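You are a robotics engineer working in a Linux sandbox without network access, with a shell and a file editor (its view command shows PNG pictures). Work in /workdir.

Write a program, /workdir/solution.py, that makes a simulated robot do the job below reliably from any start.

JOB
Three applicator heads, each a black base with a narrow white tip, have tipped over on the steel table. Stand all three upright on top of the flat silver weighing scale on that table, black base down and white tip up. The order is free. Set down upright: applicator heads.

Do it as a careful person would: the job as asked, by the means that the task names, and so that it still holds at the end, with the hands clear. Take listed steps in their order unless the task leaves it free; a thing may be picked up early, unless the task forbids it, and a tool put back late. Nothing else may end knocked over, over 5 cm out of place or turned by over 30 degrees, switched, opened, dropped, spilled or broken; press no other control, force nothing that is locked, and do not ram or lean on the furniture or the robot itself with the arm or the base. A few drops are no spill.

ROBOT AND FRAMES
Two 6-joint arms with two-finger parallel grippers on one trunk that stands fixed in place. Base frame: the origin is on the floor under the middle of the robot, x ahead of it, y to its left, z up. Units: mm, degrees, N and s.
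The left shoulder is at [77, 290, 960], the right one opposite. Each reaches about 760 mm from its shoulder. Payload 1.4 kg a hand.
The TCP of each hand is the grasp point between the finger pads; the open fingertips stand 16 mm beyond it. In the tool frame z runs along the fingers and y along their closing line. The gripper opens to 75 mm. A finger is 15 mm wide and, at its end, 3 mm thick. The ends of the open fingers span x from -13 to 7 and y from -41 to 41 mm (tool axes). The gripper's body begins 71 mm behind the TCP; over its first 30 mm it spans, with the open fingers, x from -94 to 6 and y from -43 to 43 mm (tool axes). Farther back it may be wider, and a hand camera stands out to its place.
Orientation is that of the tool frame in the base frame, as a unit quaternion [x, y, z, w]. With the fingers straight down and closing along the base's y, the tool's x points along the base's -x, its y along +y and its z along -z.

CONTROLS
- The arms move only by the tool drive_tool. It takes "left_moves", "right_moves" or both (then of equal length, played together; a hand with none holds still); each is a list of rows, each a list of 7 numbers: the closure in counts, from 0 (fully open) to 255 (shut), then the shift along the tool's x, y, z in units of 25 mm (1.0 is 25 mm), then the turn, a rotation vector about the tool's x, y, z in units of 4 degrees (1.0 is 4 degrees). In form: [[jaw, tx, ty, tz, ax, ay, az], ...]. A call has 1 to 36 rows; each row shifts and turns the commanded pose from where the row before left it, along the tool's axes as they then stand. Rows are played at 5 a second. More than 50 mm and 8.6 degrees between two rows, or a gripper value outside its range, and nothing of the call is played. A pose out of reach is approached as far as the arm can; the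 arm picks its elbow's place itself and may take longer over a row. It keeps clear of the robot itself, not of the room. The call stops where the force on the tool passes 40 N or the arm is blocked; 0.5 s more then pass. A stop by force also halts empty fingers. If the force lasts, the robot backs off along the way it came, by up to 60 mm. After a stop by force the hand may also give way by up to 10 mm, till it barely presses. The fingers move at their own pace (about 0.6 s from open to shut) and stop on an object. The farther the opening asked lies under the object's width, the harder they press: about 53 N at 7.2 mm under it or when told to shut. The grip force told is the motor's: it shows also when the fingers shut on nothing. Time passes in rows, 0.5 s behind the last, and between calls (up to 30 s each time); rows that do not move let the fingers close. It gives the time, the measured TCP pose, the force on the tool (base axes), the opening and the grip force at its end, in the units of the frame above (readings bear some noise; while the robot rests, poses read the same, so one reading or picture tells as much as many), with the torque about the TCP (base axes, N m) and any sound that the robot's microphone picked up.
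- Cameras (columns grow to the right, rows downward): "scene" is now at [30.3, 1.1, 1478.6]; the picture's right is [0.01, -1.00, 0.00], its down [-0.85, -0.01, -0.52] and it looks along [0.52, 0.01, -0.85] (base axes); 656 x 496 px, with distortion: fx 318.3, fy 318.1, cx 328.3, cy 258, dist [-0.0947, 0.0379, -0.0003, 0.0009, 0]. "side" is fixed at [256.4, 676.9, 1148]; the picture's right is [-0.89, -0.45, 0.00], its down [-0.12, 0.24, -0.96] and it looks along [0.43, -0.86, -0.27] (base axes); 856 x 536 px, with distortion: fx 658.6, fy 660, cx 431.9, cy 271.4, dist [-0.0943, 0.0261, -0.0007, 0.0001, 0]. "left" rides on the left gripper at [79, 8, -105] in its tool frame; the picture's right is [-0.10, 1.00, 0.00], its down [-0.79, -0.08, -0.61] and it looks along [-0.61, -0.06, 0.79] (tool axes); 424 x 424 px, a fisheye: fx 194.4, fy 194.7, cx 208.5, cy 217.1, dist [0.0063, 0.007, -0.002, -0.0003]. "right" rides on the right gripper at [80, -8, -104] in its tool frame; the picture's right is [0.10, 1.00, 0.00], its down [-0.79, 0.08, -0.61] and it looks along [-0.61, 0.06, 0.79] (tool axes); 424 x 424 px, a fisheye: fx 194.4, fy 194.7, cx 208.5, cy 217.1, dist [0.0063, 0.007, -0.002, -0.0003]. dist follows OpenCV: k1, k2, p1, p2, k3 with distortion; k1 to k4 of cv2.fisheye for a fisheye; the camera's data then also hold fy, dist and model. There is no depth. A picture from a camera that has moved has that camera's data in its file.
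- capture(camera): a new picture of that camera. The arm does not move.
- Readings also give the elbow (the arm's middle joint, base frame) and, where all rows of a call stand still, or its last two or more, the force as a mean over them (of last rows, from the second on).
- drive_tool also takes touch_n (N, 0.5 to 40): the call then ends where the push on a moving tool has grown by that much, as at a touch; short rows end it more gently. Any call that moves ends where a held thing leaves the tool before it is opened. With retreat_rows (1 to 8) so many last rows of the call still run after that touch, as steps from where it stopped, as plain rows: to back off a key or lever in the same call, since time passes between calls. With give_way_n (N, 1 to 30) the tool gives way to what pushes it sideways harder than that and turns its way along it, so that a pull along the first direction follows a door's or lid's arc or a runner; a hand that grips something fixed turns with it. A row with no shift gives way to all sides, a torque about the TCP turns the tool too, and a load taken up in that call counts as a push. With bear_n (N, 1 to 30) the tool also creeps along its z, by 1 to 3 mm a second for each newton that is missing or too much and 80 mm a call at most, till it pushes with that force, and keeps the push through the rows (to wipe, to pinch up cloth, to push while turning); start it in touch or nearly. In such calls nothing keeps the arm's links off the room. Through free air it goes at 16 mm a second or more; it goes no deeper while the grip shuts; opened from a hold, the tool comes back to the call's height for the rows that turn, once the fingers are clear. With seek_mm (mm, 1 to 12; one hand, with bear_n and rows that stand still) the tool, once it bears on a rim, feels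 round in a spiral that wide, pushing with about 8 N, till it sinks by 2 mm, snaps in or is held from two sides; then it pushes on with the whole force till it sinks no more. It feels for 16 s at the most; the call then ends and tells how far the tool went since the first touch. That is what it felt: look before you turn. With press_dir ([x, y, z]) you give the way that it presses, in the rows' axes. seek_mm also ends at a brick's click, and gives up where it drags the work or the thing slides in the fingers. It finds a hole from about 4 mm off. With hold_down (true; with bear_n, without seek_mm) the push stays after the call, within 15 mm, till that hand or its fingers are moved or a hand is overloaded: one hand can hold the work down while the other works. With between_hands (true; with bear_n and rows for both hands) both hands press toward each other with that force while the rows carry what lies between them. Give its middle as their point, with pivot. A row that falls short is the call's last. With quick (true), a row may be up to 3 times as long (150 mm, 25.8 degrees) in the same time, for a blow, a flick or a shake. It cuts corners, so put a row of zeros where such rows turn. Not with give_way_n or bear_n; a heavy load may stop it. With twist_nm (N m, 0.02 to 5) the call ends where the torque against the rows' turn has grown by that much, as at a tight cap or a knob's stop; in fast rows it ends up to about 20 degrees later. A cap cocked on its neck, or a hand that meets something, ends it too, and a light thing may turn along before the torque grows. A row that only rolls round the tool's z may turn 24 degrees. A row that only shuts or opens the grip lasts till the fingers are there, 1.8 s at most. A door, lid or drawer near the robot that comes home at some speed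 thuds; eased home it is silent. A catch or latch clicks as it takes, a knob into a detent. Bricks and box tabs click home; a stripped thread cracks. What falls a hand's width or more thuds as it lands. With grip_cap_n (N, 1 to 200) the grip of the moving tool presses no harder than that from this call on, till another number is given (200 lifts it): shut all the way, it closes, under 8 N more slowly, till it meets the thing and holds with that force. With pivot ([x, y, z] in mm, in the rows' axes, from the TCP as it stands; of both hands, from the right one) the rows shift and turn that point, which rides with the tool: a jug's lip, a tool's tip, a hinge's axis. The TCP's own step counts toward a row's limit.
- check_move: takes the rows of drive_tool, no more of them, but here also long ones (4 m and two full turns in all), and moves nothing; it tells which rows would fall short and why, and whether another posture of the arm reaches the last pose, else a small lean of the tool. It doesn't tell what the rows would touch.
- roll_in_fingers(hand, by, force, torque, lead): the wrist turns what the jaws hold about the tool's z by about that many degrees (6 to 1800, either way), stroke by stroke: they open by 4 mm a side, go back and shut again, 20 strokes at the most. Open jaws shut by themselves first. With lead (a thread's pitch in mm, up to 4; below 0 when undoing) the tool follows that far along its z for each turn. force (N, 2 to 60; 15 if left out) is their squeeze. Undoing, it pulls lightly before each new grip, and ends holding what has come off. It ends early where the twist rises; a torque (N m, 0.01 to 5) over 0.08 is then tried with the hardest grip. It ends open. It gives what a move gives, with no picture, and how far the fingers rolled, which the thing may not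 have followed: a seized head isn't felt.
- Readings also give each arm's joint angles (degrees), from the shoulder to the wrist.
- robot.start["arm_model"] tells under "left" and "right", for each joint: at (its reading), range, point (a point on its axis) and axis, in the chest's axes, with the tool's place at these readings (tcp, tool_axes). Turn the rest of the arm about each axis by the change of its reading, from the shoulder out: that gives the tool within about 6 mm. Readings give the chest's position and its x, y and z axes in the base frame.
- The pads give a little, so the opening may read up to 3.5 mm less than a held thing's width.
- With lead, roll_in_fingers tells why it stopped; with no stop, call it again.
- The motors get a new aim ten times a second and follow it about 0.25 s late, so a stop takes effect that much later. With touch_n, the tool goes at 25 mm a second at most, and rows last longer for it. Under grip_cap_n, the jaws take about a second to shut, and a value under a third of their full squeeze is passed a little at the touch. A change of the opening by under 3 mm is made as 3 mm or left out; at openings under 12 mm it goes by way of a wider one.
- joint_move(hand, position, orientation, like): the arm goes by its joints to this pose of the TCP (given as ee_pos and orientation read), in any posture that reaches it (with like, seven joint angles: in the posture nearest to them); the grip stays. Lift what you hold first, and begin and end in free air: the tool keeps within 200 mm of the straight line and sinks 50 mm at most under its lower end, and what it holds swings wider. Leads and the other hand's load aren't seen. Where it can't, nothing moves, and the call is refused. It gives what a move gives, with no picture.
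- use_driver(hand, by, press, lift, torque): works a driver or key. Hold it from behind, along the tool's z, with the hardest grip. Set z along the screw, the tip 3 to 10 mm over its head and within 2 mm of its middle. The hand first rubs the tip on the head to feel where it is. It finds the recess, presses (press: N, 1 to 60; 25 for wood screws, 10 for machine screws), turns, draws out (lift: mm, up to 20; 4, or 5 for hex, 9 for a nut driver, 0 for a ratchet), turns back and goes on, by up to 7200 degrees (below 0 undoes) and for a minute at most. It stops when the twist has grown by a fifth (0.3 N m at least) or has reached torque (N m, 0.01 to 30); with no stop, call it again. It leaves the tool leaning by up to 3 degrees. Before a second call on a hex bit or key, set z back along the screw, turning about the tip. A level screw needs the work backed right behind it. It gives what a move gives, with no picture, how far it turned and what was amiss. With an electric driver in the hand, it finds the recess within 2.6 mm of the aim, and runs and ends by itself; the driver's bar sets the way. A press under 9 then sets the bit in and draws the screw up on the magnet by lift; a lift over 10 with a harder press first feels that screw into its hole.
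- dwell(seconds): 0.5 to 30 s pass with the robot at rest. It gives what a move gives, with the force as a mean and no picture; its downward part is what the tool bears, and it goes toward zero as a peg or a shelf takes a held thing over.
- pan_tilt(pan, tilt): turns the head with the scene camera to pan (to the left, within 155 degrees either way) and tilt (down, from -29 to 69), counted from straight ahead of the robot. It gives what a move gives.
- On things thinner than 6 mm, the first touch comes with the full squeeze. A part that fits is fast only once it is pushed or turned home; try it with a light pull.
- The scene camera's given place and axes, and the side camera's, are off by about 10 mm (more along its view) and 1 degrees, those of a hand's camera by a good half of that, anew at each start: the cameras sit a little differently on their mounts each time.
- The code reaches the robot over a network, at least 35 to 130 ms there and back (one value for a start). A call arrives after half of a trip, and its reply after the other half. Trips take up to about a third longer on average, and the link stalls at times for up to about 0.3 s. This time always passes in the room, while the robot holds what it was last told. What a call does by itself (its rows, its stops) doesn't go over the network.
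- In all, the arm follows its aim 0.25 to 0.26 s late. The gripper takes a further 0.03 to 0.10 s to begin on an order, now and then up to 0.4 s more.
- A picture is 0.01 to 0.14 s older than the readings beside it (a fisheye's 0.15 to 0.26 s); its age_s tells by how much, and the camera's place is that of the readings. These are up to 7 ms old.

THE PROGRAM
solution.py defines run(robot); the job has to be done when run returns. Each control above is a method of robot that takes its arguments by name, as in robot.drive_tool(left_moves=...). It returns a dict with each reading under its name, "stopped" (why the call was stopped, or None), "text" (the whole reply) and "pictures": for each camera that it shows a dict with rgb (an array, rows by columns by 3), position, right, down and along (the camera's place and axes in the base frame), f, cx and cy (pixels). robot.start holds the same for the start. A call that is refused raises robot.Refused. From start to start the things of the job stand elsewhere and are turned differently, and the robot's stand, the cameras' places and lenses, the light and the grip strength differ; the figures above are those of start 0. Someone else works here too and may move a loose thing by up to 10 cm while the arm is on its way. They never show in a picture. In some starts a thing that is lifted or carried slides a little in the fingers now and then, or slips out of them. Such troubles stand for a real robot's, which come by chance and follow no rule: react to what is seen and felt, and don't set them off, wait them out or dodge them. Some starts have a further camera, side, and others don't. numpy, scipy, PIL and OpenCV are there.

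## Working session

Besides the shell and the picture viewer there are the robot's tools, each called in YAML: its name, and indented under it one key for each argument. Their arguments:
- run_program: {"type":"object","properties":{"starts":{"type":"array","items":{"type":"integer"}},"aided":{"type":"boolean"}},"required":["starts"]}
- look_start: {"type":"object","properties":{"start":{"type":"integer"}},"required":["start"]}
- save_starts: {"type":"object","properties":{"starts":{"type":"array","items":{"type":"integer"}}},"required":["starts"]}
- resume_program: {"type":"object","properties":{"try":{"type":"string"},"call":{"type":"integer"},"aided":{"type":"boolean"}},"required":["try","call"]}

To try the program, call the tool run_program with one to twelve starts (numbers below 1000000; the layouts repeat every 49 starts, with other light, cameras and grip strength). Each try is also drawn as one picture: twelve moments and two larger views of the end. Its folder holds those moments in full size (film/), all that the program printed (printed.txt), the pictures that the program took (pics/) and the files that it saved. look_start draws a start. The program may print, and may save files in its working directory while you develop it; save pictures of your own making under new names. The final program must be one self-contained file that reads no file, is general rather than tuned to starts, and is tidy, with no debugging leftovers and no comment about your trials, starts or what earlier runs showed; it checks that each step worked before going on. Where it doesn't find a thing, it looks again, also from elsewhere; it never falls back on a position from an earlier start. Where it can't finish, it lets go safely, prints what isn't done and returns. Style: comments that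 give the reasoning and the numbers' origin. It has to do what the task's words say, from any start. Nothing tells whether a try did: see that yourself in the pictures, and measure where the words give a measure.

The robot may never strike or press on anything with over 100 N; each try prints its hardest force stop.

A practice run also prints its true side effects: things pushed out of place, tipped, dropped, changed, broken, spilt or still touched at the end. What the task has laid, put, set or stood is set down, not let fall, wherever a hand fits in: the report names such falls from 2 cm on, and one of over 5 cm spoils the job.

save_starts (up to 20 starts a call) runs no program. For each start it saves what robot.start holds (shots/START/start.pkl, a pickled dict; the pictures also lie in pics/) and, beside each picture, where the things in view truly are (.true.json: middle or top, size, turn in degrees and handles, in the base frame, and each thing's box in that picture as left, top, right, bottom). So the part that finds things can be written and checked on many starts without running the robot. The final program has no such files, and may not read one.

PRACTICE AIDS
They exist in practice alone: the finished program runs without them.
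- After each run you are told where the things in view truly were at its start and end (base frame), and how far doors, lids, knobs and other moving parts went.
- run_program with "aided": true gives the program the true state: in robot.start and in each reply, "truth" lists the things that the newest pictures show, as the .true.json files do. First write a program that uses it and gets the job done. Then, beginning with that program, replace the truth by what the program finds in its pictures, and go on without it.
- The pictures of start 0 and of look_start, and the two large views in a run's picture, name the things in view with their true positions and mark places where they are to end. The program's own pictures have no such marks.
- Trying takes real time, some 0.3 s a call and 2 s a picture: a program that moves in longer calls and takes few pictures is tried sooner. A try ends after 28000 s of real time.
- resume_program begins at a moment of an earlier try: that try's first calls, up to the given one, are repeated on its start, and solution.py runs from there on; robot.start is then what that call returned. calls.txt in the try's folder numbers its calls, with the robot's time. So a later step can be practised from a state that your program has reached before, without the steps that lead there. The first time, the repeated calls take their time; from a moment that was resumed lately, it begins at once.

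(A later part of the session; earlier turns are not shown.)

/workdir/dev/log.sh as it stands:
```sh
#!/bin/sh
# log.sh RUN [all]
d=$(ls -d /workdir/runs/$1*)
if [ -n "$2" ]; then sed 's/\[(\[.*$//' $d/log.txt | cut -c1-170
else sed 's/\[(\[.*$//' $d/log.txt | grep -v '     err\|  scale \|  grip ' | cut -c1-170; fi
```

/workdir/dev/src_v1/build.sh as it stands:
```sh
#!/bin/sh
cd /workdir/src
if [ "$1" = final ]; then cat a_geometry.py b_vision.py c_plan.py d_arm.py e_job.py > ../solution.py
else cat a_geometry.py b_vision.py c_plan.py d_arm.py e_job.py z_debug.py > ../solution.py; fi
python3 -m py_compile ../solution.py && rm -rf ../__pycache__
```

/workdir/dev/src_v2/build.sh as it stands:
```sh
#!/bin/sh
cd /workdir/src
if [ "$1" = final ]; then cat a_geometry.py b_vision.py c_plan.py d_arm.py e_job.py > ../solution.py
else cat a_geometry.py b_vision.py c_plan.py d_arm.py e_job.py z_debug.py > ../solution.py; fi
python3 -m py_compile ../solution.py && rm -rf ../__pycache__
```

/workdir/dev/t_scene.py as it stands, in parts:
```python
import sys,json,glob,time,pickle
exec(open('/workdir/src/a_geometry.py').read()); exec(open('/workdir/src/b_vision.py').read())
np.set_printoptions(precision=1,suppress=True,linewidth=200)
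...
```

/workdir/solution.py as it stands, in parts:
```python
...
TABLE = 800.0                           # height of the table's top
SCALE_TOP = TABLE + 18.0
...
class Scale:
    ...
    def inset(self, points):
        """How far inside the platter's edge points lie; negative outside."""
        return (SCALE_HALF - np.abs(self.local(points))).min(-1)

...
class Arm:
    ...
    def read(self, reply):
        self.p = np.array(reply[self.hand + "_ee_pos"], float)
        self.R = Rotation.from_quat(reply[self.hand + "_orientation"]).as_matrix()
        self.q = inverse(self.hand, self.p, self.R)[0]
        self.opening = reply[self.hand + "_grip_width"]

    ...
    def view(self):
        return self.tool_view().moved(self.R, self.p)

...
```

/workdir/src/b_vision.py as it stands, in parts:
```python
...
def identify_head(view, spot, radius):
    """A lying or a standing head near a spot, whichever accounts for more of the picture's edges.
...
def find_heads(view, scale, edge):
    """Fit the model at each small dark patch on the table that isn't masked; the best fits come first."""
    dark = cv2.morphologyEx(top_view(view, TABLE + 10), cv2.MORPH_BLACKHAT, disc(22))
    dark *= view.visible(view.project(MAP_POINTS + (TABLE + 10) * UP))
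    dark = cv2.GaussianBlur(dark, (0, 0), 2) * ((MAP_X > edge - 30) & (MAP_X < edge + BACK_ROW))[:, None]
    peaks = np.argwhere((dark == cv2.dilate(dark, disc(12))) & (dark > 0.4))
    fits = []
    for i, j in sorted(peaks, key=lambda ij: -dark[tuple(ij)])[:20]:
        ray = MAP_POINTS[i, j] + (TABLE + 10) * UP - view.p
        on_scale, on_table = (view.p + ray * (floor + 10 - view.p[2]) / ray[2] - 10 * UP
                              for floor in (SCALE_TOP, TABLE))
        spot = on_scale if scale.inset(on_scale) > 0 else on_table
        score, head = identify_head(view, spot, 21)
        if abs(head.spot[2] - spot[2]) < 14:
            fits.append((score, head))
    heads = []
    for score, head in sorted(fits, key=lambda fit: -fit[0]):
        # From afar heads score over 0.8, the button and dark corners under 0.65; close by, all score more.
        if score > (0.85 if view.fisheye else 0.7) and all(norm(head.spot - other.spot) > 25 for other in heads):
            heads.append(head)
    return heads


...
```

```bash
cd /workdir; dev/log.sh 015_start1153; echo; dev/log.sh 015_start1157
```

```text
[ 13    32]    fit 1.00 [ 627.3 -150.5  831. ] h-52 d [-12.7  33.5  31. ] lean [ 4.2 -1.1] 
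[ 13    32]    fit 0.65 [ 615.6 -134.1  838.4] h89 STANDING d [-24.4  49.9  38.4] lean [-0.1 -0. ] 
[ 13    32]    fit 1.00 [ 738.9 -161.5  837.1] h-39 d [-53.1  64.5  37.1] lean [ 0.5 -1. ] 
[ 13    32]    fit 0.69 [ 734.5 -163.   835. ] h-69 STANDING d [-57.5  63.   35. ] lean [ 0.2 -0.2] 
[ 13    32]    fit 0.97 [654.  172.1 828.7] h-92 d [-32.   -5.9  28.7] lean [-4.  -0.5] 
[ 13    32]    fit 0.60 [678.5 181.8 806.1] h57 STANDING d [-7.5  3.8  6.1] lean [7.7 0.9] 
[ 13    32]    fit 0.49 [616.6 549.5 823.3] h-127 d [-3.4 -8.5 23.3] lean [ 2.8 -0.2] 
[ 13    32]    fit 0.33 [587.8 518.3 819.6] h-55 STANDING d [-32.2 -39.7  19.6] lean [ 2.3 -0.4] 
[ 13    32]    fit 1.00 [ 738.3 -160.9  837.5] h-39 d [-29.7  51.1  37.5] lean [ 0.5 -1. ] 
[ 13    32]    fit 0.69 [ 733.7 -162.   835.5] h-70 STANDING d [-34.3  50.   35.5] lean [ 0.3 -0.1] 
[ 13    32]    fit 0.53 [511.6 106.2 814.9] h98 d [ 1.4 17.  -3.1] lean [1.6 0.1] 
[ 13    32]    fit 0.33 [509.8 106.2 817.5] h-8 STANDING d [-0.4 17.  -0.5] lean [-6.5 -0.1] 
[ 13    32]    fit 0.90 [ 569.9 -205.4  731.9] h-72 d [  41.3 -136.   -86.1] lean [ 8.5 -0.2] 
[ 13    32]    fit 0.44 [522.7 -45.5 812.3] h-21 STANDING d [-6.  24.  -5.7] lean [-0.6 -0.6] 
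[ 13    32]    fit 0.53 [521.8  98.9 827.9] h-11 d [-16.    7.9   9.9] lean [-6.   0.3] 
[ 13    32]    fit 0.28 [529.3  73.7 802.7] h-99 STANDING d [ -8.6 -17.4 -15.3] lean [ 0.6 -0.2] 
[ 13    32]    fit 0.55 [518.2 -24.7 821.8] h-90 d [ 0.6 -1.4  3.8] lean [-3.9  0.6] 
[ 13    32]    fit 0.44 [522.4 -44.7 813.1] h-21 STANDING d [  4.8 -21.3  -4.9] lean [-0.5 -0.4] 
[ 13    32]    fit 0.85 [ 593.6 -372.4  798.4] h-93 d [ -6.4 -18.4  -1.6] lean [ 4.1 -0.4] 
[ 13    32]    fit 0.46 [ 598.6 -375.1  796.8] h-97 STANDING d [ -1.4 -21.1  -3.2] lean [-0.2 -0. ] 
[ 13    32]    fit 0.39 [589.4 105.2 825.3] h-14 d [-18.6   4.9   7.3] lean [-1.6 -0.2] 
[ 13    32]    fit 0.19 [605.6  95.8 821.8] h-88 STANDING d [-2.4 -4.4  3.8] lean [ 0.7 -0.1] 
[ 13    32]    fit 0.78 [ 612.9 -373.4  800.3] h-95 d [-11.1 -13.4   0.3] lean [ 3.6 -0.2] 
[ 13    32]    fit 0.42 [ 617.  -370.1  800.5] h-94 STANDING d [ -7.  -10.1   0.5] lean [-0.1 -0.1] 
[ 13    32]    fit 0.55 [518.3 -25.3 821.3] h-90 d [ -1.1 -24.1   3.3] lean [-3.9  0.6] 
[ 13    32]    fit 0.38 [518.9 -16.9 818. ] h-32 STANDING d [ -0.5 -15.7  -0. ] lean [ 0.8 -0.2] 
[ 13    32]    fit 0.77 [ 628.7 -369.7  803.7] h-94 d [-17.3  -3.7   3.7] lean [ 3.6 -0.3] 
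[ 13    32]    fit 0.40 [ 637.6 -369.6  803.1] h-97 STANDING d [-8.4 -3.6  3.1] lean [-0.1 -0.1] 
[ 13    32]    fit 0.77 [ 689.5 -382.6  805.7] h-87 d [-8.5 -2.6  5.7] lean [ 2.6 -0.3] 
[ 13    32]    fit 0.38 [ 699.2 -380.9  805.1] h83 STANDING d [ 1.2 -0.9  5.1] lean [-0.2  0.1] 
[ 13    32]    fit 0.78 [ 753.9 -402.3  804.5] h-84 d [-6.1 -2.3  4.5] lean [ 2.5 -0.4] 
[ 13    32]    fit 0.42 [ 764.7 -402.3  803.9] h-94 STANDING d [ 4.7 -2.3  3.9] lean [ 0.2 -0.2] 
[ 13    32]    fit 0.32 [488.7 145.9 802.5] h178 d [-19.3  -2.1   2.5] lean [ 1.2 -0. ] 
[ 13    32]    fit 0.22 [511.  135.1 814.7] h-7 STANDING d [  3.  -12.9  14.7] lean [-3.3 -0.1] 
[ 13    32]    fit 0.48 [ 492.9 -190.2  804.3] h-77 d [14.9 -8.2  4.3] lean [-1.9 -0. ] 
[ 13    32]    fit 0.45 [ 491.  -176.7  805.9] h-44 STANDING d [13.   5.3  5.9] lean [-2.7 -0.3] 
[ 13    32]    fit 0.65 [ 494.7 -350.6  784.7] h-82 d [ 10.7 -52.6 -15.3] lean [-1.7 -0. ] 
[ 13    32]    fit 0.50 [ 493.2 -321.4  795. ] h-7 STANDING d [  9.2 -23.4  -5. ] lean [-2.1 -0.1] 
[ 13    32]    fit 0.79 [ 825.8 -413.6  808.3] h-79 d [1.8 0.4 8.3] lean [ 1.9 -0.3] 
[ 13    32]    fit 0.45 [ 830.4 -411.1  807.6] h-92 STANDING d [6.4 2.9 7.6] lean [ 0.  -0.2] 
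[ 13    32] SURVEY edge 490.0 ['[ 601.7 -131.9  800. ] h-89', '[ 701.  -131.7  800. ] h-87', '[ 593.6 -372.4  798.4] h-93'] 
[ 15    41]    fit 0.26 [ 653.9 -353.   792.3] h26 d [60.4 19.4 -6.1] lean [-0.  -0.3] 
[ 15    41]    fit 0.15 [ 564.2 -353.2  778.7] h-5 STANDING d [-29.3  19.2 -19.7] lean [-1.2 -0. ] 
[ 15    41] Setback: the hand camera does not find the head.
[ 18    47] SURVEY edge 488.0 ['[ 701.1 -131.7  800. ] h-87', '[ 601.6 -132.1  800. ] h-88', '[628.9 184.9 800. ] h-87'] 
[ 20    53]    fit 0.92 [ 605.3 -130.7  788.2] h-94 d [  3.7   1.4 -11.8] lean [0.8 1.5] 
[ 20    53]    fit 0.48 [ 602.1 -117.1  799.7] h96 STANDING d [ 0.5 15.  -0.3] lean [3.1 0.1] 
[ 21    53]   inspected right [ 605.3 -130.7  788.2] h-94 offset [  3.7   1.4 -11.8]
[ 21    53] FETCH right w43.7 tilt31 cost11 -> [ 563.7 -116.   788.2] h-90
[ 23    56]    fit 0.91 [ 600.9 -130.   789.8] h-95 d [-4.4  0.7  1.6] lean [-0.3  2.7] 
[ 25    58]    fit 0.89 [ 603.  -131.5  789.3] h-94 d [ 2.1 -1.5 -0.5] lean [-0.9  2.9] 
[ 28    61]    fit 0.74 [ 606.2 -132.5  789.1] h-95 d [ 3.2 -1.  -0.2] lean [-1.5  2.5] 
[ 28    61]   in place, miss [-2.  -0.4  0.8]
[ 38    77]    touch True [4.5 1.1 1.1]
[ 42    85] SURVEY edge 488.0 ['[ 564.9 -116.   800. ] h-83', '[ 700.9 -131.7  800. ] h-88', '[629.  184.8 800. ] h-88'] 
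[ 44    91]    fit 0.86 [ 571.  -113.   786.8] h-87 d [ 2.4  1.6 -1.4] lean [0.4 1.5] 
[ 44    91]    fit 0.57 [575.  -92.2 788. ] h-89 STANDING d [ 6.4 22.4 -0.1] lean [2.5 0. ] 
[ 45    91]   inspected right [ 571.  -113.   786.8] h-87 offset [  6.1   3.  -13.2]
[ 45    91] STAND right w30.6 tilt32 cost3
[ 45    91]   spot [593.1  37.7 804.8] az17 tilt64 of 67 inset80
[ 47    98]    fit 0.86 [ 571.8 -118.   798.2] h-90 d [ 0.8 -5.  11.4] lean [-0.6  0.6] 
[ 50   102]    fit 0.84 [ 567.  -117.6  797.6] h-84 d [-4.8  0.4 -0.6] lean [0.8 0.5] 
[ 54   106]    fit 0.83 [ 568.9 -117.7  798. ] h-84 d [ 2.  -0.1  0.4] lean [0.9 0.8] 
[ 54   106]   in place, miss [-0.6 -0.2  4.5]
[ 57   112]   spot [593.1  37.7 804.8] az17 tilt65 of 68 inset80
[ 61   126]   spot [593.1  37.7 804.8] az17 tilt65 of 68 inset80
[ 63   133]    fit 0.87 [ 568.9 -117.5  796.6] h-84 d [-0.1  0.1 -1.4] lean [0.6 0.3] 
[ 63   133]   spot [590.9  47.5 804.8] az18 tilt62 of 68 inset70
[ 73   147]    touch True [3.3 2.2 0.4]
[ 76   151]    fit 0.88 [608.7  57.3 801.6] h8 d [17.8  9.8 -3.2] lean [-2.6 -0. ] 
[ 76   151]    fit 0.85 [589.3  55.1 804.4] h13 STANDING d [-1.6  7.6 -0.4] lean [ 3.3 -3.8] 
[ 78   156] SURVEY edge 490.0 ['[587.   49.7 818. ] h14 STANDING DONE', '[ 701.  -131.7  800. ] h-87', '[628.9 185.  800. ] h-87'] 
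[ 80   164]    fit 0.88 [ 710.6 -127.1  787.3] h-93 d [3.5 1.7 0.5] lean [-0.1  2. ] 
[ 80   164]    fit 0.51 [ 705.2 -112.1  796.4] h-69 STANDING d [-1.9 16.6  9.6] lean [-0.9 -0.1] 
[ 81   164]   inspected right [ 710.6 -127.1  787.3] h-93 offset [  9.6   4.7 -12.7]
[ 81   164] DRAG right w0.0 tilt48 cost0 [-145.6  -12.4   -0. ]
[ 83   169]    fit 0.89 [ 706.6 -129.9  787.8] h-93 d [-4.  -2.9  0.5] lean [0.9 1.1] 
[ 85   172]    fit 0.71 [ 710.3 -135.2  786.5] h-91 d [ 3.7 -5.2 -1.3] lean [2.3 0.1] 
[ 85   172]   in place, miss [-2.   0.1 19.8]
[ 90   187] SURVEY edge 490.0 ['[586.8  49.7 818. ] h14 STANDING DONE', '[628.9 184.9 800. ] h-87', '[ 568.1 -165.2  800. ] h-61'] 
[ 92   192]    fit 0.91 [ 575.4 -160.3  786.6] h-66 d [-2.3  0.3 -0.8] lean [0.5 1.3] 
[ 92   192]    fit 0.53 [ 577.3 -141.3  785.1] h-75 STANDING d [-0.4 19.2 -2.2] lean [4.2 0.6] 
[ 93   192]   inspected right [ 575.4 -160.3  786.6] h-66 offset [  7.3   4.9 -13.4]
[ 93   192] FETCH right w43.7 tilt26 cost10 -> [ 558.3 -104.   786.6] h-90
[ 95   195]    fit 0.87 [ 561.6 -161.7  791.9] h-67 d [-13.8  -1.4   5.4] lean [1.7 2.6] 
[ 97   197]    fit 0.86 [ 564.7 -165.7  791.6] h-67 d [ 3.1 -4.  -0.3] lean [1.3 2.7] 
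[100   200]    fit 0.82 [ 567.9 -162.9  790.6] h-67 d [ 3.2  2.8 -1.1] lean [1.6 2.7] 
[104   205]    fit 0.82 [ 567.4 -162.1  790.9] h-66 d [-0.4  0.8  0.3] lean [1.7 2.7] 
[104   205]   in place, miss [1.9 1.  2.1]
[113   219]    touch True [ 0.5 -0.8  2.1]
[117   228] SURVEY edge 490.0 ['[586.9  49.7 818. ] h16 STANDING DONE', '[ 545.3 -106.6  800. ] h-85', '[629.  184.8 800. ] h-87'] 
[119   234]    fit 0.74 [ 549.  -105.1  788.4] h-91 d [-3.6 -3.5  1.8] lean [0.8 1.5] 
[119   234]    fit 0.53 [596.4 -50.1 753.2] h-90 STANDING d [ 43.9  51.6 -33.3] lean [ 0.8 -0.5] 
[120   234]   inspected right [ 549.  -105.1  788.4] h-91 offset [  3.7   1.4 -11.6]
[120   234] STAND right w30.6 tilt35 cost0
[120   234]   spot [562.7 -11.4 806.4] az30 tilt62 of 65 inset50
[122   240]    fit 0.85 [ 545.6 -109.1  796.8] h-92 d [-3.4 -4.   8.4] lean [-0.8  0.1] 
[124   242]    fit 0.82 [ 547.7 -109.4  796.6] h-92 d [ 2.1 -0.3 -0.1] lean [-0.3  0.2] 
[127   245]    fit 0.77 [ 549.9 -109.4  794.6] h-92 d [ 2.2 -0.  -2.1] lean [0.9 0.3] 
[131   250]    fit 0.76 [ 549.3 -107.5  795.7] h-91 d [-0.7  1.9  1.2] lean [1.  0.3] 
[131   250]   in place, miss [1.4 3.3 4.6]
[134   255] HOOK blind, scale belief Scale(middle=array([ 585., -150.,  818.]), heading=90.0)
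[134   255]   spot [ 593.7 -198.6  806.4] az11 tilt61 of 64 inset60
[137   262]    fit 0.98 [ 553.1 -109.2  794.4] h-98 d [ 3.8 -1.7 -1.3] lean [-0.5  0.3] 
[137   262]   spot [ 593.7 -198.6  806.4] az11 tilt60 of 63 inset60
[150   280]    touch False [  2.5   0.2 -22.1]
[150   280] Setback: the scale is not under the head.
[160   299]    touch True [0.8 1.1 0.2]
[164   308] SURVEY edge 488.0 ['[586.9  49.6 818. ] h15 STANDING DONE', '[628.9 184.9 800. ] h-87', '[ 549.8 -106.2  800. ] h-91'] 
[166   314]    fit 0.73 [ 555.3 -103.4  787.3] h-96 d [ 1.8  1.4 -1.1] lean [0.8 1.5] 
[166   314]    fit 0.56 [605.4 -40.1 746.7] h-107 STANDING d [ 51.9  64.6 -41.7] lean [ 3.7 -0.6] 
[167   314]   inspected right [ 555.3 -103.4  787.3] h-96 offset [  5.5   2.8 -12.7]
[167   314] STAND right w30.6 tilt35 cost0
[167   314]   spot [564.5 -10.  805.3] az30 tilt62 of 65 inset50
[169   321]    fit 0.84 [ 549.6 -108.2  795.7] h-98 d [-5.7 -4.9  8.4] lean [-0.7  0.1] 
[171   323]    fit 0.80 [ 552.7 -109.7  794.1] h-98 d [ 3.1 -1.4 -1.7] lean [-0.4  0.4] 
[174   326]    fit 0.76 [ 553.9 -108.5  794.6] h-98 d [1.2 1.1 0.6] lean [-0.2  0.2] 
[174   326]   in place, miss [0.7 1.6 4. ]
[177   332]   spot [564.5 -10.  805.3] az30 tilt60 of 63 inset50
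[180   339]    fit 0.97 [ 555.9 -108.1  792.7] h-98 d [ 2.   0.5 -2. ] lean [-0.3  0.2] 
[180   339]   spot [564.5 -10.  805.3] az30 tilt59 of 62 inset50
[189   352]    touch True [ 2.2 -0.3 -0.5]
[192   355]    fit 0.89 [577.7   1.4 799.3] h21 d [13.2 11.4 -6. ] lean [-1.5  0.1] 
[192   355]    fit 0.84 [558.8  -5.6 803. ] h24 STANDING d [-5.7  4.4 -2.3] lean [ 4.  -4.6] 
[194   361] SURVEY edge 488.0 ['[586.9  49.7 818. ] h15 STANDING DONE', '[560.1  -9.4 818. ] h36 STANDING DONE', '[629.  184.9 800. ] h-87'] 
[196   367]    fit 0.97 [635.1 182.3 808.7] h-92 d [ 0.7 -5.4 21.3] lean [-3.8 -1.1] 
[196   367]    fit 0.55 [619.4 206.6 825.6] h-89 STANDING d [-15.1  18.9  38.3] lean [-3.   1.6] 
[197   367]   inspected left [635.1 182.3 808.7] h-92 offset [ 6.1 -2.6  8.7]
[197   367] FETCH left w43.7 tilt34 cost13 -> [577.1 284.  808.7] h-112
[199   370]    fit 0.96 [635.7 181.8 810. ] h-91 d [ 0.6 -0.5  1.4] lean [-2.5 -0.5] 
[201   372]    fit 0.95 [633.6 181.9 809.7] h-91 d [-2.1  0.  -0.3] lean [-2.9  0.3] 
[204   375]    fit 0.80 [632.7 184.2 809.1] h-91 d [-0.9  2.3 -0.6] lean [-4.1  0.4] 
[204   375]   in place, miss [0.7 0.3 0.5]
[214   392]    touch True [ 1.4 -0.5  0.1]
[218   400] SURVEY edge 490.0 ['[586.8  49.7 818. ] h14 STANDING DONE', '[560.   -9.1 818. ] h30 STANDING DONE', '[571.1 280.8 800. ] h-108'] 
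[220   405]    fit 0.98 [577.9 285.4 806.1] h-112 d [ 0.6  7.2 -2.5] lean [-0.9 -0. ] 
[220   405]    fit 0.59 [594.  294.  800.4] h53 STANDING d [16.7 15.8 -8.3] lean [ 2.1 -0. ] 
[221   405]   inspected left [577.9 285.4 806.1] h-112 offset [6.8 4.6 6.1]
[221   405] STAND left w30.6 tilt35 cost0
[221   405]   spot [530.6  55.5 824.1] az-27 tilt60 of 63 inset50
[223   412]    fit 0.88 [573.  280.8 799.2] h-113 d [-4.9 -4.6 -6.9] lean [-1.9 -0.2] 
[225   414]    fit 0.83 [571.5 280.6 798.8] h-113 d [-1.5 -0.2 -0.4] lean [-1.7 -0.2] 
[228   417]    fit 0.84 [570.6 281.4 798.4] h-112 d [-0.8  0.8 -0.4] lean [-0.4 -0.4] 
[228   417]   in place, miss [0.7 0.6 3.1]
[231   423]   spot [530.6  55.5 824.1] az-27 tilt59 of 62 inset50
[234   429]    fit 0.70 [573.4 280.9 798.7] h-115 d [ 2.7 -0.5  0.3] lean [-1.  -0.2] 
[234   429]   spot [530.6  55.5 824.1] az-27 tilt59 of 62 inset50
[241   439]    touch True [ 4.3 -0.8 11.5]
[241   439] HOOK topple
[245   445]    fit 0.54 [557.3  54.5 825.2] h89 d [26.7 -1.   1.1] lean [-4.4 -0.8] 
[245   445]    fit 0.68 [551.2  45.5 832.5] h-32 STANDING d [ 20.6 -10.    8.3] lean [-1.1 -0.3] 
[247   450] SURVEY edge 490.0 ['[587.5  49.9 818. ] h19 STANDING DONE', '[559.9  -9.1 818. ] h29 STANDING DONE', '[559.3  49.6 818. ] h-29'] 
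[249   456]    fit 0.86 [557.6  45.1 828.1] h-27 d [-8.4 -9.1  4. ] lean [ 6.3 -0.7] 
[249   456]    fit 0.85 [588.8  39.1 829.4] h11 STANDING d [ 22.7 -15.1   5.3] lean [-1.8  0.7] 
[250   456]   inspected left [588.8  39.1 829.4] h11 STANDING offset [6.8 4.6 6.1]
[252   461] SURVEY edge 490.0 ['[587.5  49.8 818. ] h21 STANDING DONE', '[560.   -9.1 818. ] h30 STANDING DONE', '[559.3  49.6 818. ] h-29'] 
[254   467]    fit 0.94 [552.4  45.4 830.9] h-40 d [-13.7  -8.8   6.8] lean [10.1  0.3] 
[254   467]    fit 0.86 [590.5  37.8 828.6] h10 STANDING d [ 24.4 -16.4   4.5] lean [-1.9  0.7] 
[255   467]   inspected left [552.4  45.4 830.9] h-40 offset [-6.9 -4.2 12.9]
[255   467] FETCH left w30.6 tilt40 cost6 -> [533.1 284.  812.9] h-98
[257   470]    fit 0.89 [554.1  41.6 832.5] h-38 d [ 1.7 -3.8  1.6] lean [6.3 0.9] 
[259   472]    fit 0.95 [554.7  37.6 828.1] h-45 d [ 0.5 -4.1 -4.4] lean [3.3 2.4] 
[262   476]    fit 0.94 [552.2  37.8 829.2] h-57 d [-2.5  0.3  1.1] lean [-2.7  3.6] 
[266   480]    fit 0.94 [551.7  32.8 828.8] h-68 d [-0.5 -5.1 -0.4] lean [-4.8  4.4] 
[266   480]   in place, miss [-2.1 -0.1  3.8]
[277   501]    touch True [-0.2 -0.7 -6.4]
[281   511] SURVEY edge 490.0 ['[587.5  49.8 818. ] h20 STANDING DONE', '[560.1  -9.1 818. ] h30 STANDING DONE', '[534.9 267.2 800. ] h-72'] 
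[283   516]    fit 0.98 [542.7 270.4 806. ] h-76 d [14.7  7.4 -6.9] lean [-3.4 -1. ] 
[283   516]    fit 0.51 [525.7 290.  821.6] h-68 STANDING d [-2.4 27.   8.7] lean [-1.9  0.7] 
[284   516]   inspected left [542.7 270.4 806. ] h-76 offset [7.8 3.3 6. ]
[284   516] FETCH left w43.7 tilt16 cost7 -> [569.8 284.  806. ] h-112
[286   520]    fit 0.93 [541.8 268.7 802.1] h-75 d [-0.9 -1.7 -3.9] lean [-2.5  0.1] 
[288   522]    fit 0.93 [539.3 268.8 802.4] h-75 d [-2.5  0.1  0.2] lean [-2.6  0.3] 
[291   524]    fit 0.91 [537.8 269.3 802. ] h-75 d [-1.5  0.5 -0.4] lean [-2.6  0. ] 
[291   524]   in place, miss [0.5 0.5 0.6]
[300   540]    touch True [-2.3  0.2  1.3]
[304   547] SURVEY edge 488.0 ['[587.5  49.8 818. ] h19 STANDING DONE', '[560.1  -9.1 818. ] h30 STANDING DONE', '[555.3 278.1 800. ] h-110'] 
[306   552]    fit 0.99 [562.  282.8 806.1] h-113 d [-1.2  1.4  0. ] lean [-1.  0.] 
[306   552]    fit 0.59 [576.2 291.7 802.1] h52 STANDING d [13.  10.3 -3.9] lean [ 2.2 -0. ] 
[307   552]   inspected left [562.  282.8 806.1] h-113 offset [6.6 4.6 6.1]
[307   552] STAND left w30.6 tilt35 cost0
[307   552]   spot [530.5  55.5 824.1] az-27 tilt60 of 63 inset50
[309   560]    fit 0.90 [557.6 277.7 800.3] h-113 d [-4.4 -5.1 -5.8] lean [-1.7 -0.4] 
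[311   562]    fit 0.91 [555.4 277.4 798.8] h-113 d [-2.2 -0.3 -1.5] lean [-2.6 -0.3] 
[314   566]    fit 0.84 [554.5 279.5 798.4] h-114 d [-0.9  2.1 -0.4] lean [-0.9 -0.3] 
[314   566]   in place, miss [ 1.3 -0.   3. ]
[317   571]   spot [530.5  55.5 824.1] az-27 tilt59 of 62 inset50
[320   578]    fit 0.76 [557.4 277.1 798.6] h-117 d [ 2.9 -2.4  0.2] lean [-1.  -0.4] 
[320   578]   spot [530.5  55.5 824.1] az-27 tilt59 of 62 inset50
[327   587]    touch True [ 5.1 -1.5 11.9]
[330   591]    fit 0.96 [553.8  48.  832.3] h-13 d [23.4 -7.6  8.2] lean [5.1 0.6] 
[330   591]    fit 0.85 [536.   52.4 838.1] h-15 STANDING d [ 5.5 -3.2 14. ] lean [-1.6  0.1] 
[332   596] SURVEY edge 490.0 ['[587.1  49.7 818. ] h26 STANDING DONE', '[560.1  -9.1 818. ] h30 STANDING DONE', '[538.7  58.3 818. ] h-17 STANDING DONE'] 
[332   596] All three heads stand upright on the scale.
[332   596] end

[ 13    29]    fit 0.40 [565.8 557.1 818. ] h37 d [ 3.8 -0.9 18. ] lean [-1.6  0. ] 
[ 13    29]    fit 0.32 [568.4 561.5 812.7] h-55 STANDING d [ 6.4  3.5 12.7] lean [ 1.3 -0.3] 
[ 13    29]    fit 1.00 [596.9 -80.  784.5] h-58 d [ 12.9 -30.  -15.5] lean [ 9.7 -0.7] 
[ 13    29]    fit 0.63 [584.7 -59.2 799.6] h-86 STANDING d [ 0.7 -9.2 -0.4] lean [0.7 0.5] 
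[ 13    29]    fit 0.99 [703.1 -82.7 781.2] h-38 d [ 25.1 -28.7 -18.8] lean [ 7.2 -0.9] 
[ 13    29]    fit 0.62 [679.3 -60.2 800.7] h-82 STANDING d [ 1.3 -6.2  0.7] lean [0.1 0.4] 
[ 13    29]    fit 0.96 [633.8 237.8 791.9] h-91 d [  3.8 -12.2  -8.1] lean [-0.1  0.7] 
[ 13    29]    fit 0.53 [646.4 252.8 781.2] h-102 STANDING d [ 16.4   2.8 -18.8] lean [-0.   0.4] 
[ 13    29]    fit 0.61 [834.9 186.8 772. ] h-64 d [ 44.9  -9.2 -28. ] lean [1.2 0.7] 
[ 13    29]    fit 0.48 [827.7 187.8 780.6] h-6 STANDING d [ 37.7  -8.2 -19.4] lean [-1.1 -0. ] 
[ 13    29]    fit 0.66 [ 568.2 -228.3  770.5] h-30 d [ 20.2 -54.3 -29.5] lean [-0.2 -1. ] 
[ 13    29]    fit 0.38 [ 554.  -218.   779.4] h-85 STANDING d [  6.  -44.  -20.6] lean [-1.2  0.1] 
[ 13    29]    fit 0.74 [ 629.2 -236.5  768.9] h-91 d [ 21.2 -62.5 -31.1] lean [ 6.1 -0. ] 
[ 13    29]    fit 0.33 [ 616.3 -215.1  781.3] h-88 STANDING d [  8.3 -41.1 -18.7] lean [-1.1  0. ] 
[ 13    29]    fit 0.69 [ 780.7 -220.9  776.3] h-23 d [ 50.7 -44.9 -23.7] lean [-0.7 -0.8] 
[ 13    29]    fit 0.38 [ 770.3 -196.8  793.3] h-83 STANDING d [ 40.3 -20.8  -6.7] lean [-0.8  0.1] 
[ 13    29]    fit 0.71 [ 673.6 -233.9  770.7] h-88 d [ 33.6 -59.9 -29.3] lean [ 5.7 -0.2] 
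[ 13    29]    fit 0.34 [ 665.9 -215.2  781.7] h88 STANDING d [ 25.9 -41.2 -18.3] lean [1.1 0.1] 
[ 13    29]    fit 0.73 [ 755.7 -234.1  771.7] h-93 d [ 67.7 -58.1 -28.3] lean [4.9 0. ] 
[ 13    29]    fit 0.33 [ 693.8 -213.   782.9] h-88 STANDING d [  5.8 -37.  -17.1] lean [-1. -0.] 
[ 13    29]    fit 0.39 [492.9 215.7 759. ] h101 d [ 12.9   9.7 -41. ] lean [ 1.2 -0.1] 
[ 13    29]    fit 0.28 [480.1 216.4 817.6] h-3 STANDING d [ 0.1 10.4 17.6] lean [ 1.7 -0.9] 
[ 13    29]    fit 0.44 [456.9   7.2 822.6] h74 d [-9.1 31.2 22.6] lean [ 0.6 -0. ] 
[ 13    29]    fit 0.48 [447.4  23.9 868.1] h-38 STANDING d [-18.6  47.9  68.1] lean [-1.9 -1.5] 
[ 13    29]    fit 0.35 [645.4 154.8 818.7] h-133 d [ -3.1 -21.4   0.7] lean [-0.3 -0. ] 
[ 13    29]    fit 0.34 [660.9 162.3 814.4] h1 STANDING d [ 12.4 -13.9  -3.6] lean [-0.1 -0.1] 
[ 13    29] SURVEY edge 488.0 ['[601.8 -78.1 800. ] h-88', '[702.8 -77.4 800. ] h-87', '[633.8 237.8 791.9] h-91'] 
[ 15    37]    fit 0.95 [602.6 -72.4 791. ] h-85 d [ 0.8  5.7 -9. ] lean [-0.7  0.5] 
[ 15    37]    fit 0.49 [594.  -61.8 804.6] h-74 STANDING d [-7.8 16.3  4.6] lean [-1.6  0.3] 
[ 16    37]   inspected right [602.6 -72.4 791. ] h-85 offset [ 0.8  5.7 -9. ]
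[ 16    37] FETCH right w43.7 tilt34 cost13 -> [516.8 -44.  791. ] h-82
[ 18    40]    fit 0.94 [602.5 -81.3 796.4] h-87 d [-0.1 -8.9  5.4] lean [-2.   1.6] 
[ 20    42]    fit 0.93 [605.  -83.8 795.6] h-88 d [ 2.5 -2.5 -0.7] lean [-2.8  1.6] 
[ 23    46]    fit 0.79 [605.8 -82.9 795.9] h-87 d [0.9 0.9 0.2] lean [-3.4  1.7] 
[ 23    46]   in place, miss [ 0.6 -0.1  1.1]
[ 32    60]    touch True [1.4 1.  2.2]
[ 36    69] SURVEY edge 488.0 ['[516.9 -52.8 800. ] h-83', '[635.1 245.3 800. ] h-87', '[702.9 -77.4 800. ] h-88'] 
[ 38    75]    fit 0.92 [516.1 -48.6 793.5] h-80 d [-1.6 -1.4  2.5] lean [-0.5  1.2] 
[ 38    75]    fit 0.52 [513.  -32.2 800.1] h-73 STANDING d [-4.6 15.   9.1] lean [0.6 0.3] 
[ 39    75]   inspected right [516.1 -48.6 793.5] h-80 offset [-0.8  4.3 -6.5]
[ 39    75] STAND right w30.6 tilt35 cost0
[ 39    75]   spot [586.   98.  811.5] az7 tilt61 of 64 inset60
[ 41    82]    fit 0.90 [516.  -54.2 801.3] h-83 d [-0.1 -5.7  7.8] lean [0.1 0.1] 
[ 43    83]    fit 0.88 [516.  -53.9 802.1] h-83 d [0.1 0.4 0.8] lean [0.6 0. ] 
[ 46    87]    fit 0.86 [515.5 -53.6 800.3] h-82 d [-0.5  0.3 -1.8] lean [1.5 0.4] 
[ 46    87]   in place, miss [-0.5  0.2  1.2]
[ 49    92]   spot [586.   98.  811.5] az7 tilt62 of 65 inset60
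[ 53   105]   spot [586.   98.  811.5] az7 tilt62 of 65 inset60
[ 55   112]    fit 0.89 [515.3 -53.3 799.8] h-83 d [-0.2  0.3 -0.6] lean [2.4 0.2] 
[ 55   112]   spot [575.9 107.8 811.5] az23 tilt63 of 66 inset70
[ 63   123]    touch True [1.9 1.2 6.2]
[ 66   127]    fit 0.94 [593.1 112.7 813.2] h9 d [17.2  4.9  1.7] lean [ 3.1 -0. ] 
[ 66   127]    fit 0.83 [577.  110.3 817. ] h24 STANDING d [1.1 2.5 5.5] lean [0.7 0. ] 
[ 68   133] SURVEY edge 488.0 ['[576.2 111.6 818. ] h22 STANDING DONE', '[635.3 245.3 800. ] h-87', '[702.9 -77.4 800. ] h-88'] 
[ 70   140]    fit 0.89 [704.1 -76.1 793.4] h-85 d [ 2.  -3.  -0.1] lean [-2.9  0.8] 
[ 70   140]    fit 0.52 [695.3 -62.7 801.5] h-67 STANDING d [-6.8 10.4  8. ] lean [1.5 0.1] 
[ 71   140]   inspected right [704.1 -76.1 793.4] h-85 offset [ 1.2  1.3 -6.6]
[ 71   140] DRAG right w0.0 tilt54 cost0 [-139.1  -22.4   -0. ]
[ 73   145]    fit 0.79 [706.1 -81.9 794.2] h-85 d [ 2.  -5.7  0.8] lean [-3.  -1.1] 
[ 75   147]    fit 0.80 [708.5 -85.2 793.9] h-85 d [ 2.4 -3.3 -0.3] lean [-2.8 -1.2] 
[ 78   150]    fit 0.80 [706.3 -84.6 795. ] h-87 d [-2.2  0.6  1.1] lean [-2.6 -0.7] 
[ 78   150]   in place, miss [-0.4  0.9 16.7]
[ 83   164] SURVEY edge 488.0 ['[576.5 111.8 818. ] h22 STANDING DONE', '[562.4 -95.3 800. ] h-94', '[635.2 245.3 800. ] h-87'] 
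[ 85   171]    fit 0.94 [562.4 -91.4 792.3] h-92 d [-1.2  2.6 -1.1] lean [-1.1  0.8] 
[ 85   171]    fit 0.49 [558.6 -77.1 802.7] h102 STANDING d [-5.  16.9  9.3] lean [ 2.8 -0. ] 
[ 86   171]   inspected right [562.4 -91.4 792.3] h-92 offset [ 0.   3.9 -7.7]
[ 86   171] FETCH right w30.6 tilt40 cost2 -> [ 549.  -104.   792.3] h135
[ 88   176]    fit 0.93 [561.4 -94.  799.3] h-94 d [-1.  -2.6  7. ] lean [-0.4 -0.3] 
[ 90   178]    fit 0.81 [562.1 -94.4 798. ] h-94 d [ 0.7 -0.4 -1.2] lean [-4.7 -0.2] 
[ 93   181]    fit 0.85 [562.  -96.  798.7] h-94 d [-0.2 -1.2  1.3] lean [-4.4 -0.2] 
[ 93   181]   in place, miss [-2.2 -3.7  1.4]
[103   202]    touch True [ 0.8 -0.9 -0.9]
[107   210] SURVEY edge 488.0 ['[576.2 111.6 818. ] h23 STANDING DONE', '[ 548.7 -102.5  800. ] h135', '[635.1 245.4 800. ] h-87'] 
[109   216]    fit 0.97 [550.1 -98.8 792. ] h136 d [ 1.3 -0.1 -0.3] lean [-2.5 -1. ] 
[109   216]    fit 0.60 [ 576.2 -100.   782.9] h-30 STANDING d [27.5 -1.4 -9.4] lean [-5.4  0.4] 
[110   216]   inspected right [550.1 -98.8 792. ] h136 offset [ 1.4  3.7 -8. ]
[110   216] STAND right w30.6 tilt35 cost0
[110   216]   spot [518.6  76.2 810. ] az39 tilt59 of 62 inset40
[112   223]    fit 0.97 [ 546.9 -104.8  794.5] h138 d [-3.2 -6.1  2.5] lean [-2.9  0.2] 
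[114   225]    fit 0.96 [ 549.5 -106.3  795.7] h138 d [ 2.6 -1.5  1.2] lean [-2.2  0.3] 
[116   227]    fit 0.94 [ 549.4 -106.7  795.6] h138 d [-0.1 -0.3 -0.1] lean [-2.5  0.1] 
[119   230]    fit 0.93 [ 549.7 -106.1  794.5] h138 d [ 0.3  0.6 -1.1] lean [-2.2  0.3] 
[119   230]   in place, miss [0.2 2.6 1.9]
[122   235] HOOK blind, scale belief Scale(middle=array([ 583., -150.,  818.]), heading=90.0)
[122   235]   spot [ 609.4 -196.3  810. ] az11 tilt58 of 61 inset60
[125   243]    fit 0.93 [ 548.9 -106.8  793.7] h136 d [-0.9 -0.7 -0.7] lean [-2.   0.2] 
[125   243]   spot [ 609.4 -196.3  810. ] az11 tilt58 of 61 inset60
[135   256]    touch True [ 5.7  0.7 -0.7]
[138   260]    fit 0.97 [ 643.5 -173.2  792.1] h35 d [ 34.1  23.1 -18. ] lean [4. 1.] 
[138   260]    fit 0.59 [ 637.5 -180.5  794.4] h25 STANDING d [ 28.1  15.8 -15.6] lean [-1.1  0.5] 
[138   260] Setback: the head was not seen to stay upright.
[141   266] SURVEY edge 488.0 ['[576.2 111.6 818. ] h22 STANDING DONE', '[635.2 245.4 800. ] h-87', '[ 634.6 -166.8  800. ] h53'] 
[143   272]    fit 0.89 [ 629.  -173.2  794.9] h39 d [ -7.  -10.    2.9] lean [12.6  0.9] 
[143   272]    fit 0.47 [ 614.1 -185.1  806.3] h56 STANDING d [-21.9 -22.   14.2] lean [ 1.  -0.7] 
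[144   272] Setback: the head has been moved.
[147   278] SURVEY edge 488.0 ['[576.2 111.6 818. ] h23 STANDING DONE', '[635.3 245.2 800. ] h-87', '[ 634.8 -168.2  800. ] h51'] 
[149   284]    fit 0.92 [ 627.3 -174.7  796.4] h37 d [ -8.8 -10.2   4.3] lean [12.7  0.9] 
[149   284]    fit 0.49 [ 614.3 -184.9  805.8] h50 STANDING d [-21.9 -20.5  13.8] lean [ 1.4 -0.9] 
[150   284]   inspected right [ 627.3 -174.7  796.4] h37 offset [ 1.4  3.7 -8. ]
[150   284] FETCH right w30.6 tilt30 cost6 -> [ 528.4 -152.   792. ] h120
[152   287]    fit 0.89 [ 634.9 -166.8  795.2] h58 d [ 7.6  7.9 -1.1] lean [-1.4  0.2] 
[154   289]    fit 0.89 [ 629.7 -175.1  797.7] h58 d [-5.2 -8.4  2.4] lean [ 7.5 -2.4] 
[156   290]    fit 0.91 [ 632.  -176.4  798.7] h49 d [ 2.3 -1.2  1. ] lean [ 5.6 -1.8] 
[159   294]    fit 0.87 [ 633.4 -173.2  795.6] h56 d [ 1.5  3.1 -3. ] lean [ 4.2 -0.2] 
[163   298]    fit 0.83 [ 632.1 -172.   795.6] h61 d [-1.4  1.2 -0. ] lean [ 3.8 -0.4] 
[163   298]   in place, miss [ 2.3 -2.6  3.4]
[170   312]    touch True [ 1.3 -0.2  9.1]
[174   323] SURVEY edge 488.0 ['[576.4 111.6 818. ] h23 STANDING DONE', '[635.  245.3 800. ] h-87', '[ 536.6 -147.8  800. ] h114'] 
[176   328]    fit 0.95 [ 538.2 -143.7  791.8] h114 d [ 0.2  0.3 -0.3] lean [-2.7 -0.3] 
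[176   328]    fit 0.53 [ 533.6 -162.8  806.6] h115 STANDING d [ -4.4 -18.7  14.5] lean [-1.  -1.1] 
[177   328]   inspected right [ 538.2 -143.7  791.8] h114 offset [ 1.6  4.  -8.2]
[177   328] STAND right w30.6 tilt35 cost0
[177   328]   spot [520.   76.1 809.8] az39 tilt58 of 61 inset40
[179   335]    fit 0.99 [ 532.9 -151.5  795.3] h115 d [-5.2 -7.7  3.5] lean [-3.1 -0.1] 
[181   337]    fit 0.98 [ 536.  -153.4  793.3] h116 d [ 3.1 -2.  -2. ] lean [-1.7 -0. ] 
[184   340]    fit 0.98 [ 536.7 -152.6  793.9] h116 d [0.6 0.8 0.7] lean [-1.8  0.2] 
[184   340]   in place, miss [-0.8  0.8  3.3]
[187   346]   spot [520.   76.1 809.8] az39 tilt58 of 61 inset40
[190   352]    fit 0.87 [ 536.2 -152.7  793.6] h114 d [-0.5 -0.1 -0.3] lean [-2.3  0.1] 
[190   352]   spot [520.   76.1 809.8] az39 tilt57 of 60 inset40
[198   363]    touch True [2.5 2.5 7.3]
[201   367]    fit 0.96 [536.4  85.  811.3] h26 d [16.4  8.9  1.5] lean [4.6 0.3] 
[201   367]    fit 0.80 [521.7  78.  815.9] h43 STANDING d [1.7 1.9 6.1] lean [1.4 0.2] 
[203   373] SURVEY edge 488.0 ['[576.1 111.7 818. ] h23 STANDING DONE', '[519.4  78.1 818. ] h37 STANDING DONE', '[635.  245.3 800. ] h-87'] 
[205   378]    fit 0.98 [628.6 235.  790.8] h-92 d [ -7.9 -14.4  -1. ] lean [-1.1  0.6] 
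[205   378]    fit 0.51 [625.  252.2 799.8] h-75 STANDING d [-11.6   2.8   8. ] lean [-1.7  0.6] 
[206   378]   inspected left [628.6 235.  790.8] h-92 offset [ -6.4 -10.3  -9.2]
[206   378] DRAG left w0.0 tilt42 cost0 [-63.6  18.9  -0. ]
[208   385]    fit 0.88 [633.7 235.6 796.5] h-92 d [5.1 0.6 5.8] lean [-0.2  0.1] 
[210   387]    fit 0.80 [633.8 236.  794.7] h-92 d [ 0.1  0.4 -1.8] lean [0.4 0.3] 
[210   387]   in place, miss [-0.4 -2.4 18.2]
[215   401] SURVEY edge 488.0 ['[576.2 111.4 818. ] h23 STANDING DONE', '[519.4  77.9 818. ] h38 STANDING DONE', '[560.5 268.1 800. ] h-100'] 
[217   406]    fit 0.98 [556.4 258.3 789.9] h-101 d [ 2.2  0.5 -0.9] lean [-0.8  1. ] 
[217   406]    fit 0.52 [541.8 280.2 812.8] h-108 STANDING d [-12.3  22.4  22.1] lean [-0.7  1.4] 
[218   406]   inspected left [556.4 258.3 789.9] h-101 offset [ -4.1  -9.8 -10.1]
[218   406] FETCH left w30.6 tilt25 cost1 -> [566.9 260.  789.9] h105
[220   413]    fit 0.88 [557.3 260.5 801.5] h-103 d [ 0.9  2.2 11.7] lean [-0.1 -0. ] 
[222   415]    fit 0.93 [558.6 262.  802.8] h-103 d [1.3 1.5 1.3] lean [ 0.  -0.1] 
[225   418]    fit 0.94 [558.8 261.5 801.2] h-104 d [ 0.2 -0.5 -1.6] lean [ 0.3 -0.3] 
[225   418]   in place, miss [ 0.3 -0.6  1.2]
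[237   444]    touch True [-0.8 -1.4 -3.6]
[241   454] SURVEY edge 488.0 ['[576.4 111.6 818. ] h23 STANDING DONE', '[519.5  78.  818. ] h36 STANDING DONE', '[571.4 274.5 800. ] h107'] 
[243   459]    fit 0.90 [572.4 261.7 785.7] h104 d [ 5.1 -2.9 -4.2] lean [-3.2  0.3] 
[243   459]    fit 0.46 [572.  247.4 795.9] h-90 STANDING d [  4.7 -17.3   6. ] lean [1.9 0.3] 
[244   459]   inspected left [572.4 261.7 785.7] h104 offset [  1.  -12.8 -14.3]
[244   459] STAND left w30.6 tilt35 cost0
[244   459]   spot [526.8 139.9 803.7] az-19 tilt58 of 61 inset50
[246   465]    fit 0.91 [568.1 265.6 792.7] h106 d [-4.2  3.9  7. ] lean [-4.7  0.1] 
[248   467]    fit 0.95 [568.  264.3 793.5] h106 d [-0.2 -1.3  0.8] lean [-1.5 -0.2] 
[251   470]    fit 0.93 [568.1 263.7 792.7] h106 d [ 0.2 -0.6 -0.9] lean [-0.7 -0.2] 
[251   470]   in place, miss [ 0.5 -0.4  2.1]
[254   476]   spot [526.8 139.9 803.7] az-19 tilt60 of 63 inset50
[257   483]    fit 0.78 [568.6 264.  793.4] h107 d [0.5 0.3 0.7] lean [-1.1 -0.2] 
[257   483]   spot [526.8 139.9 803.7] az-19 tilt59 of 62 inset50
[264   492]    touch True [ 3.7 -2.   9.8]
[264   492] HOOK topple
[268   499]    fit 0.77 [550.3 138.3 785.2] h7 d [ 23.6  -1.5 -18.4] lean [11.7 -1.2] 
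[268   499]    fit 0.93 [519.6 145.1 815.9] h-17 STANDING d [-7.2  5.2 12.2] lean [ 0.2 -1.5] 
[270   504] SURVEY edge 488.0 ['[576.2 111.5 818. ] h23 STANDING DONE', '[519.7  77.9 818. ] h40 STANDING DONE', '[522.1 147.7 818. ] h-15 STANDING DONE'] 
[270   504] All three heads stand upright on the scale.
[270   504] end
```

```bash
cd /workdir; python3 - <<'E'
p='src/b_vision.py'
s=open(p).read()
old='''        score, head = identify_head(view, spot, 21)
        if abs(head.spot[2] - spot[2]) < 14:
            fits.append((score, head))
'''
new='''        score, head = identify_head(view, spot, 21)
        if abs(head.spot[2] - spot[2]) < 45:    # a hand's unknown tilt makes up to 35 mm at this range
            if view.fisheye:
                head.spot[2] = SCALE_TOP if scale.inset(head.spot) > 0 else TABLE
            fits.append((score, head))
'''
assert old in s
s=s.replace(old,new).replace("(0.85 if view.fisheye else 0.7)","(0.88 if view.fisheye else 0.7)")
open(p,'w').write(s)
E
src/build.sh; tail -5 solution.py; cat dev/brief.sh; ls runs | tail -5
```

```text
Job.choose = lambda s: _choose(s) if _S['setbacks'] < _MAX_SETBACKS else None
_run = run
def run(robot):
    _run(_Robot(robot))
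    _log('end')
#!/bin/sh
# brief.sh RUNPREFIX : one line of moves per try
for d in /workdir/runs/$1*; do
  printf "%s: " $(basename $d)
  grep -E '\] (STAND|FETCH|DRAG|Setback|All three|Not done)|SOUND|touch ' $d/log.txt | sed -E 's/^\[ *([0-9]+) +[0-9]+\] +//; s/^STAND (.).* w([0-9]+).*tilt([0-9]+) cost([0-9]+)/S\1/; s/^FETCH (.)[a-z]* w([0-9]+)[^ ]* tilt([0-9]+).*/F\1\2t\3/; s/^DRAG (.).* tilt([0-9]+).*/D\1\2/; s/^touch True.* \[? *(-?[0-9]+)\.[0-9 ]*\]/(\1)/; s/^All three.*/OK/; s/^Setback: (.*)/<\1>/' | tr '\n' ' '
  echo
done
014_start1145
014_start1147
015_start1150
015_start1153
015_start1157
```

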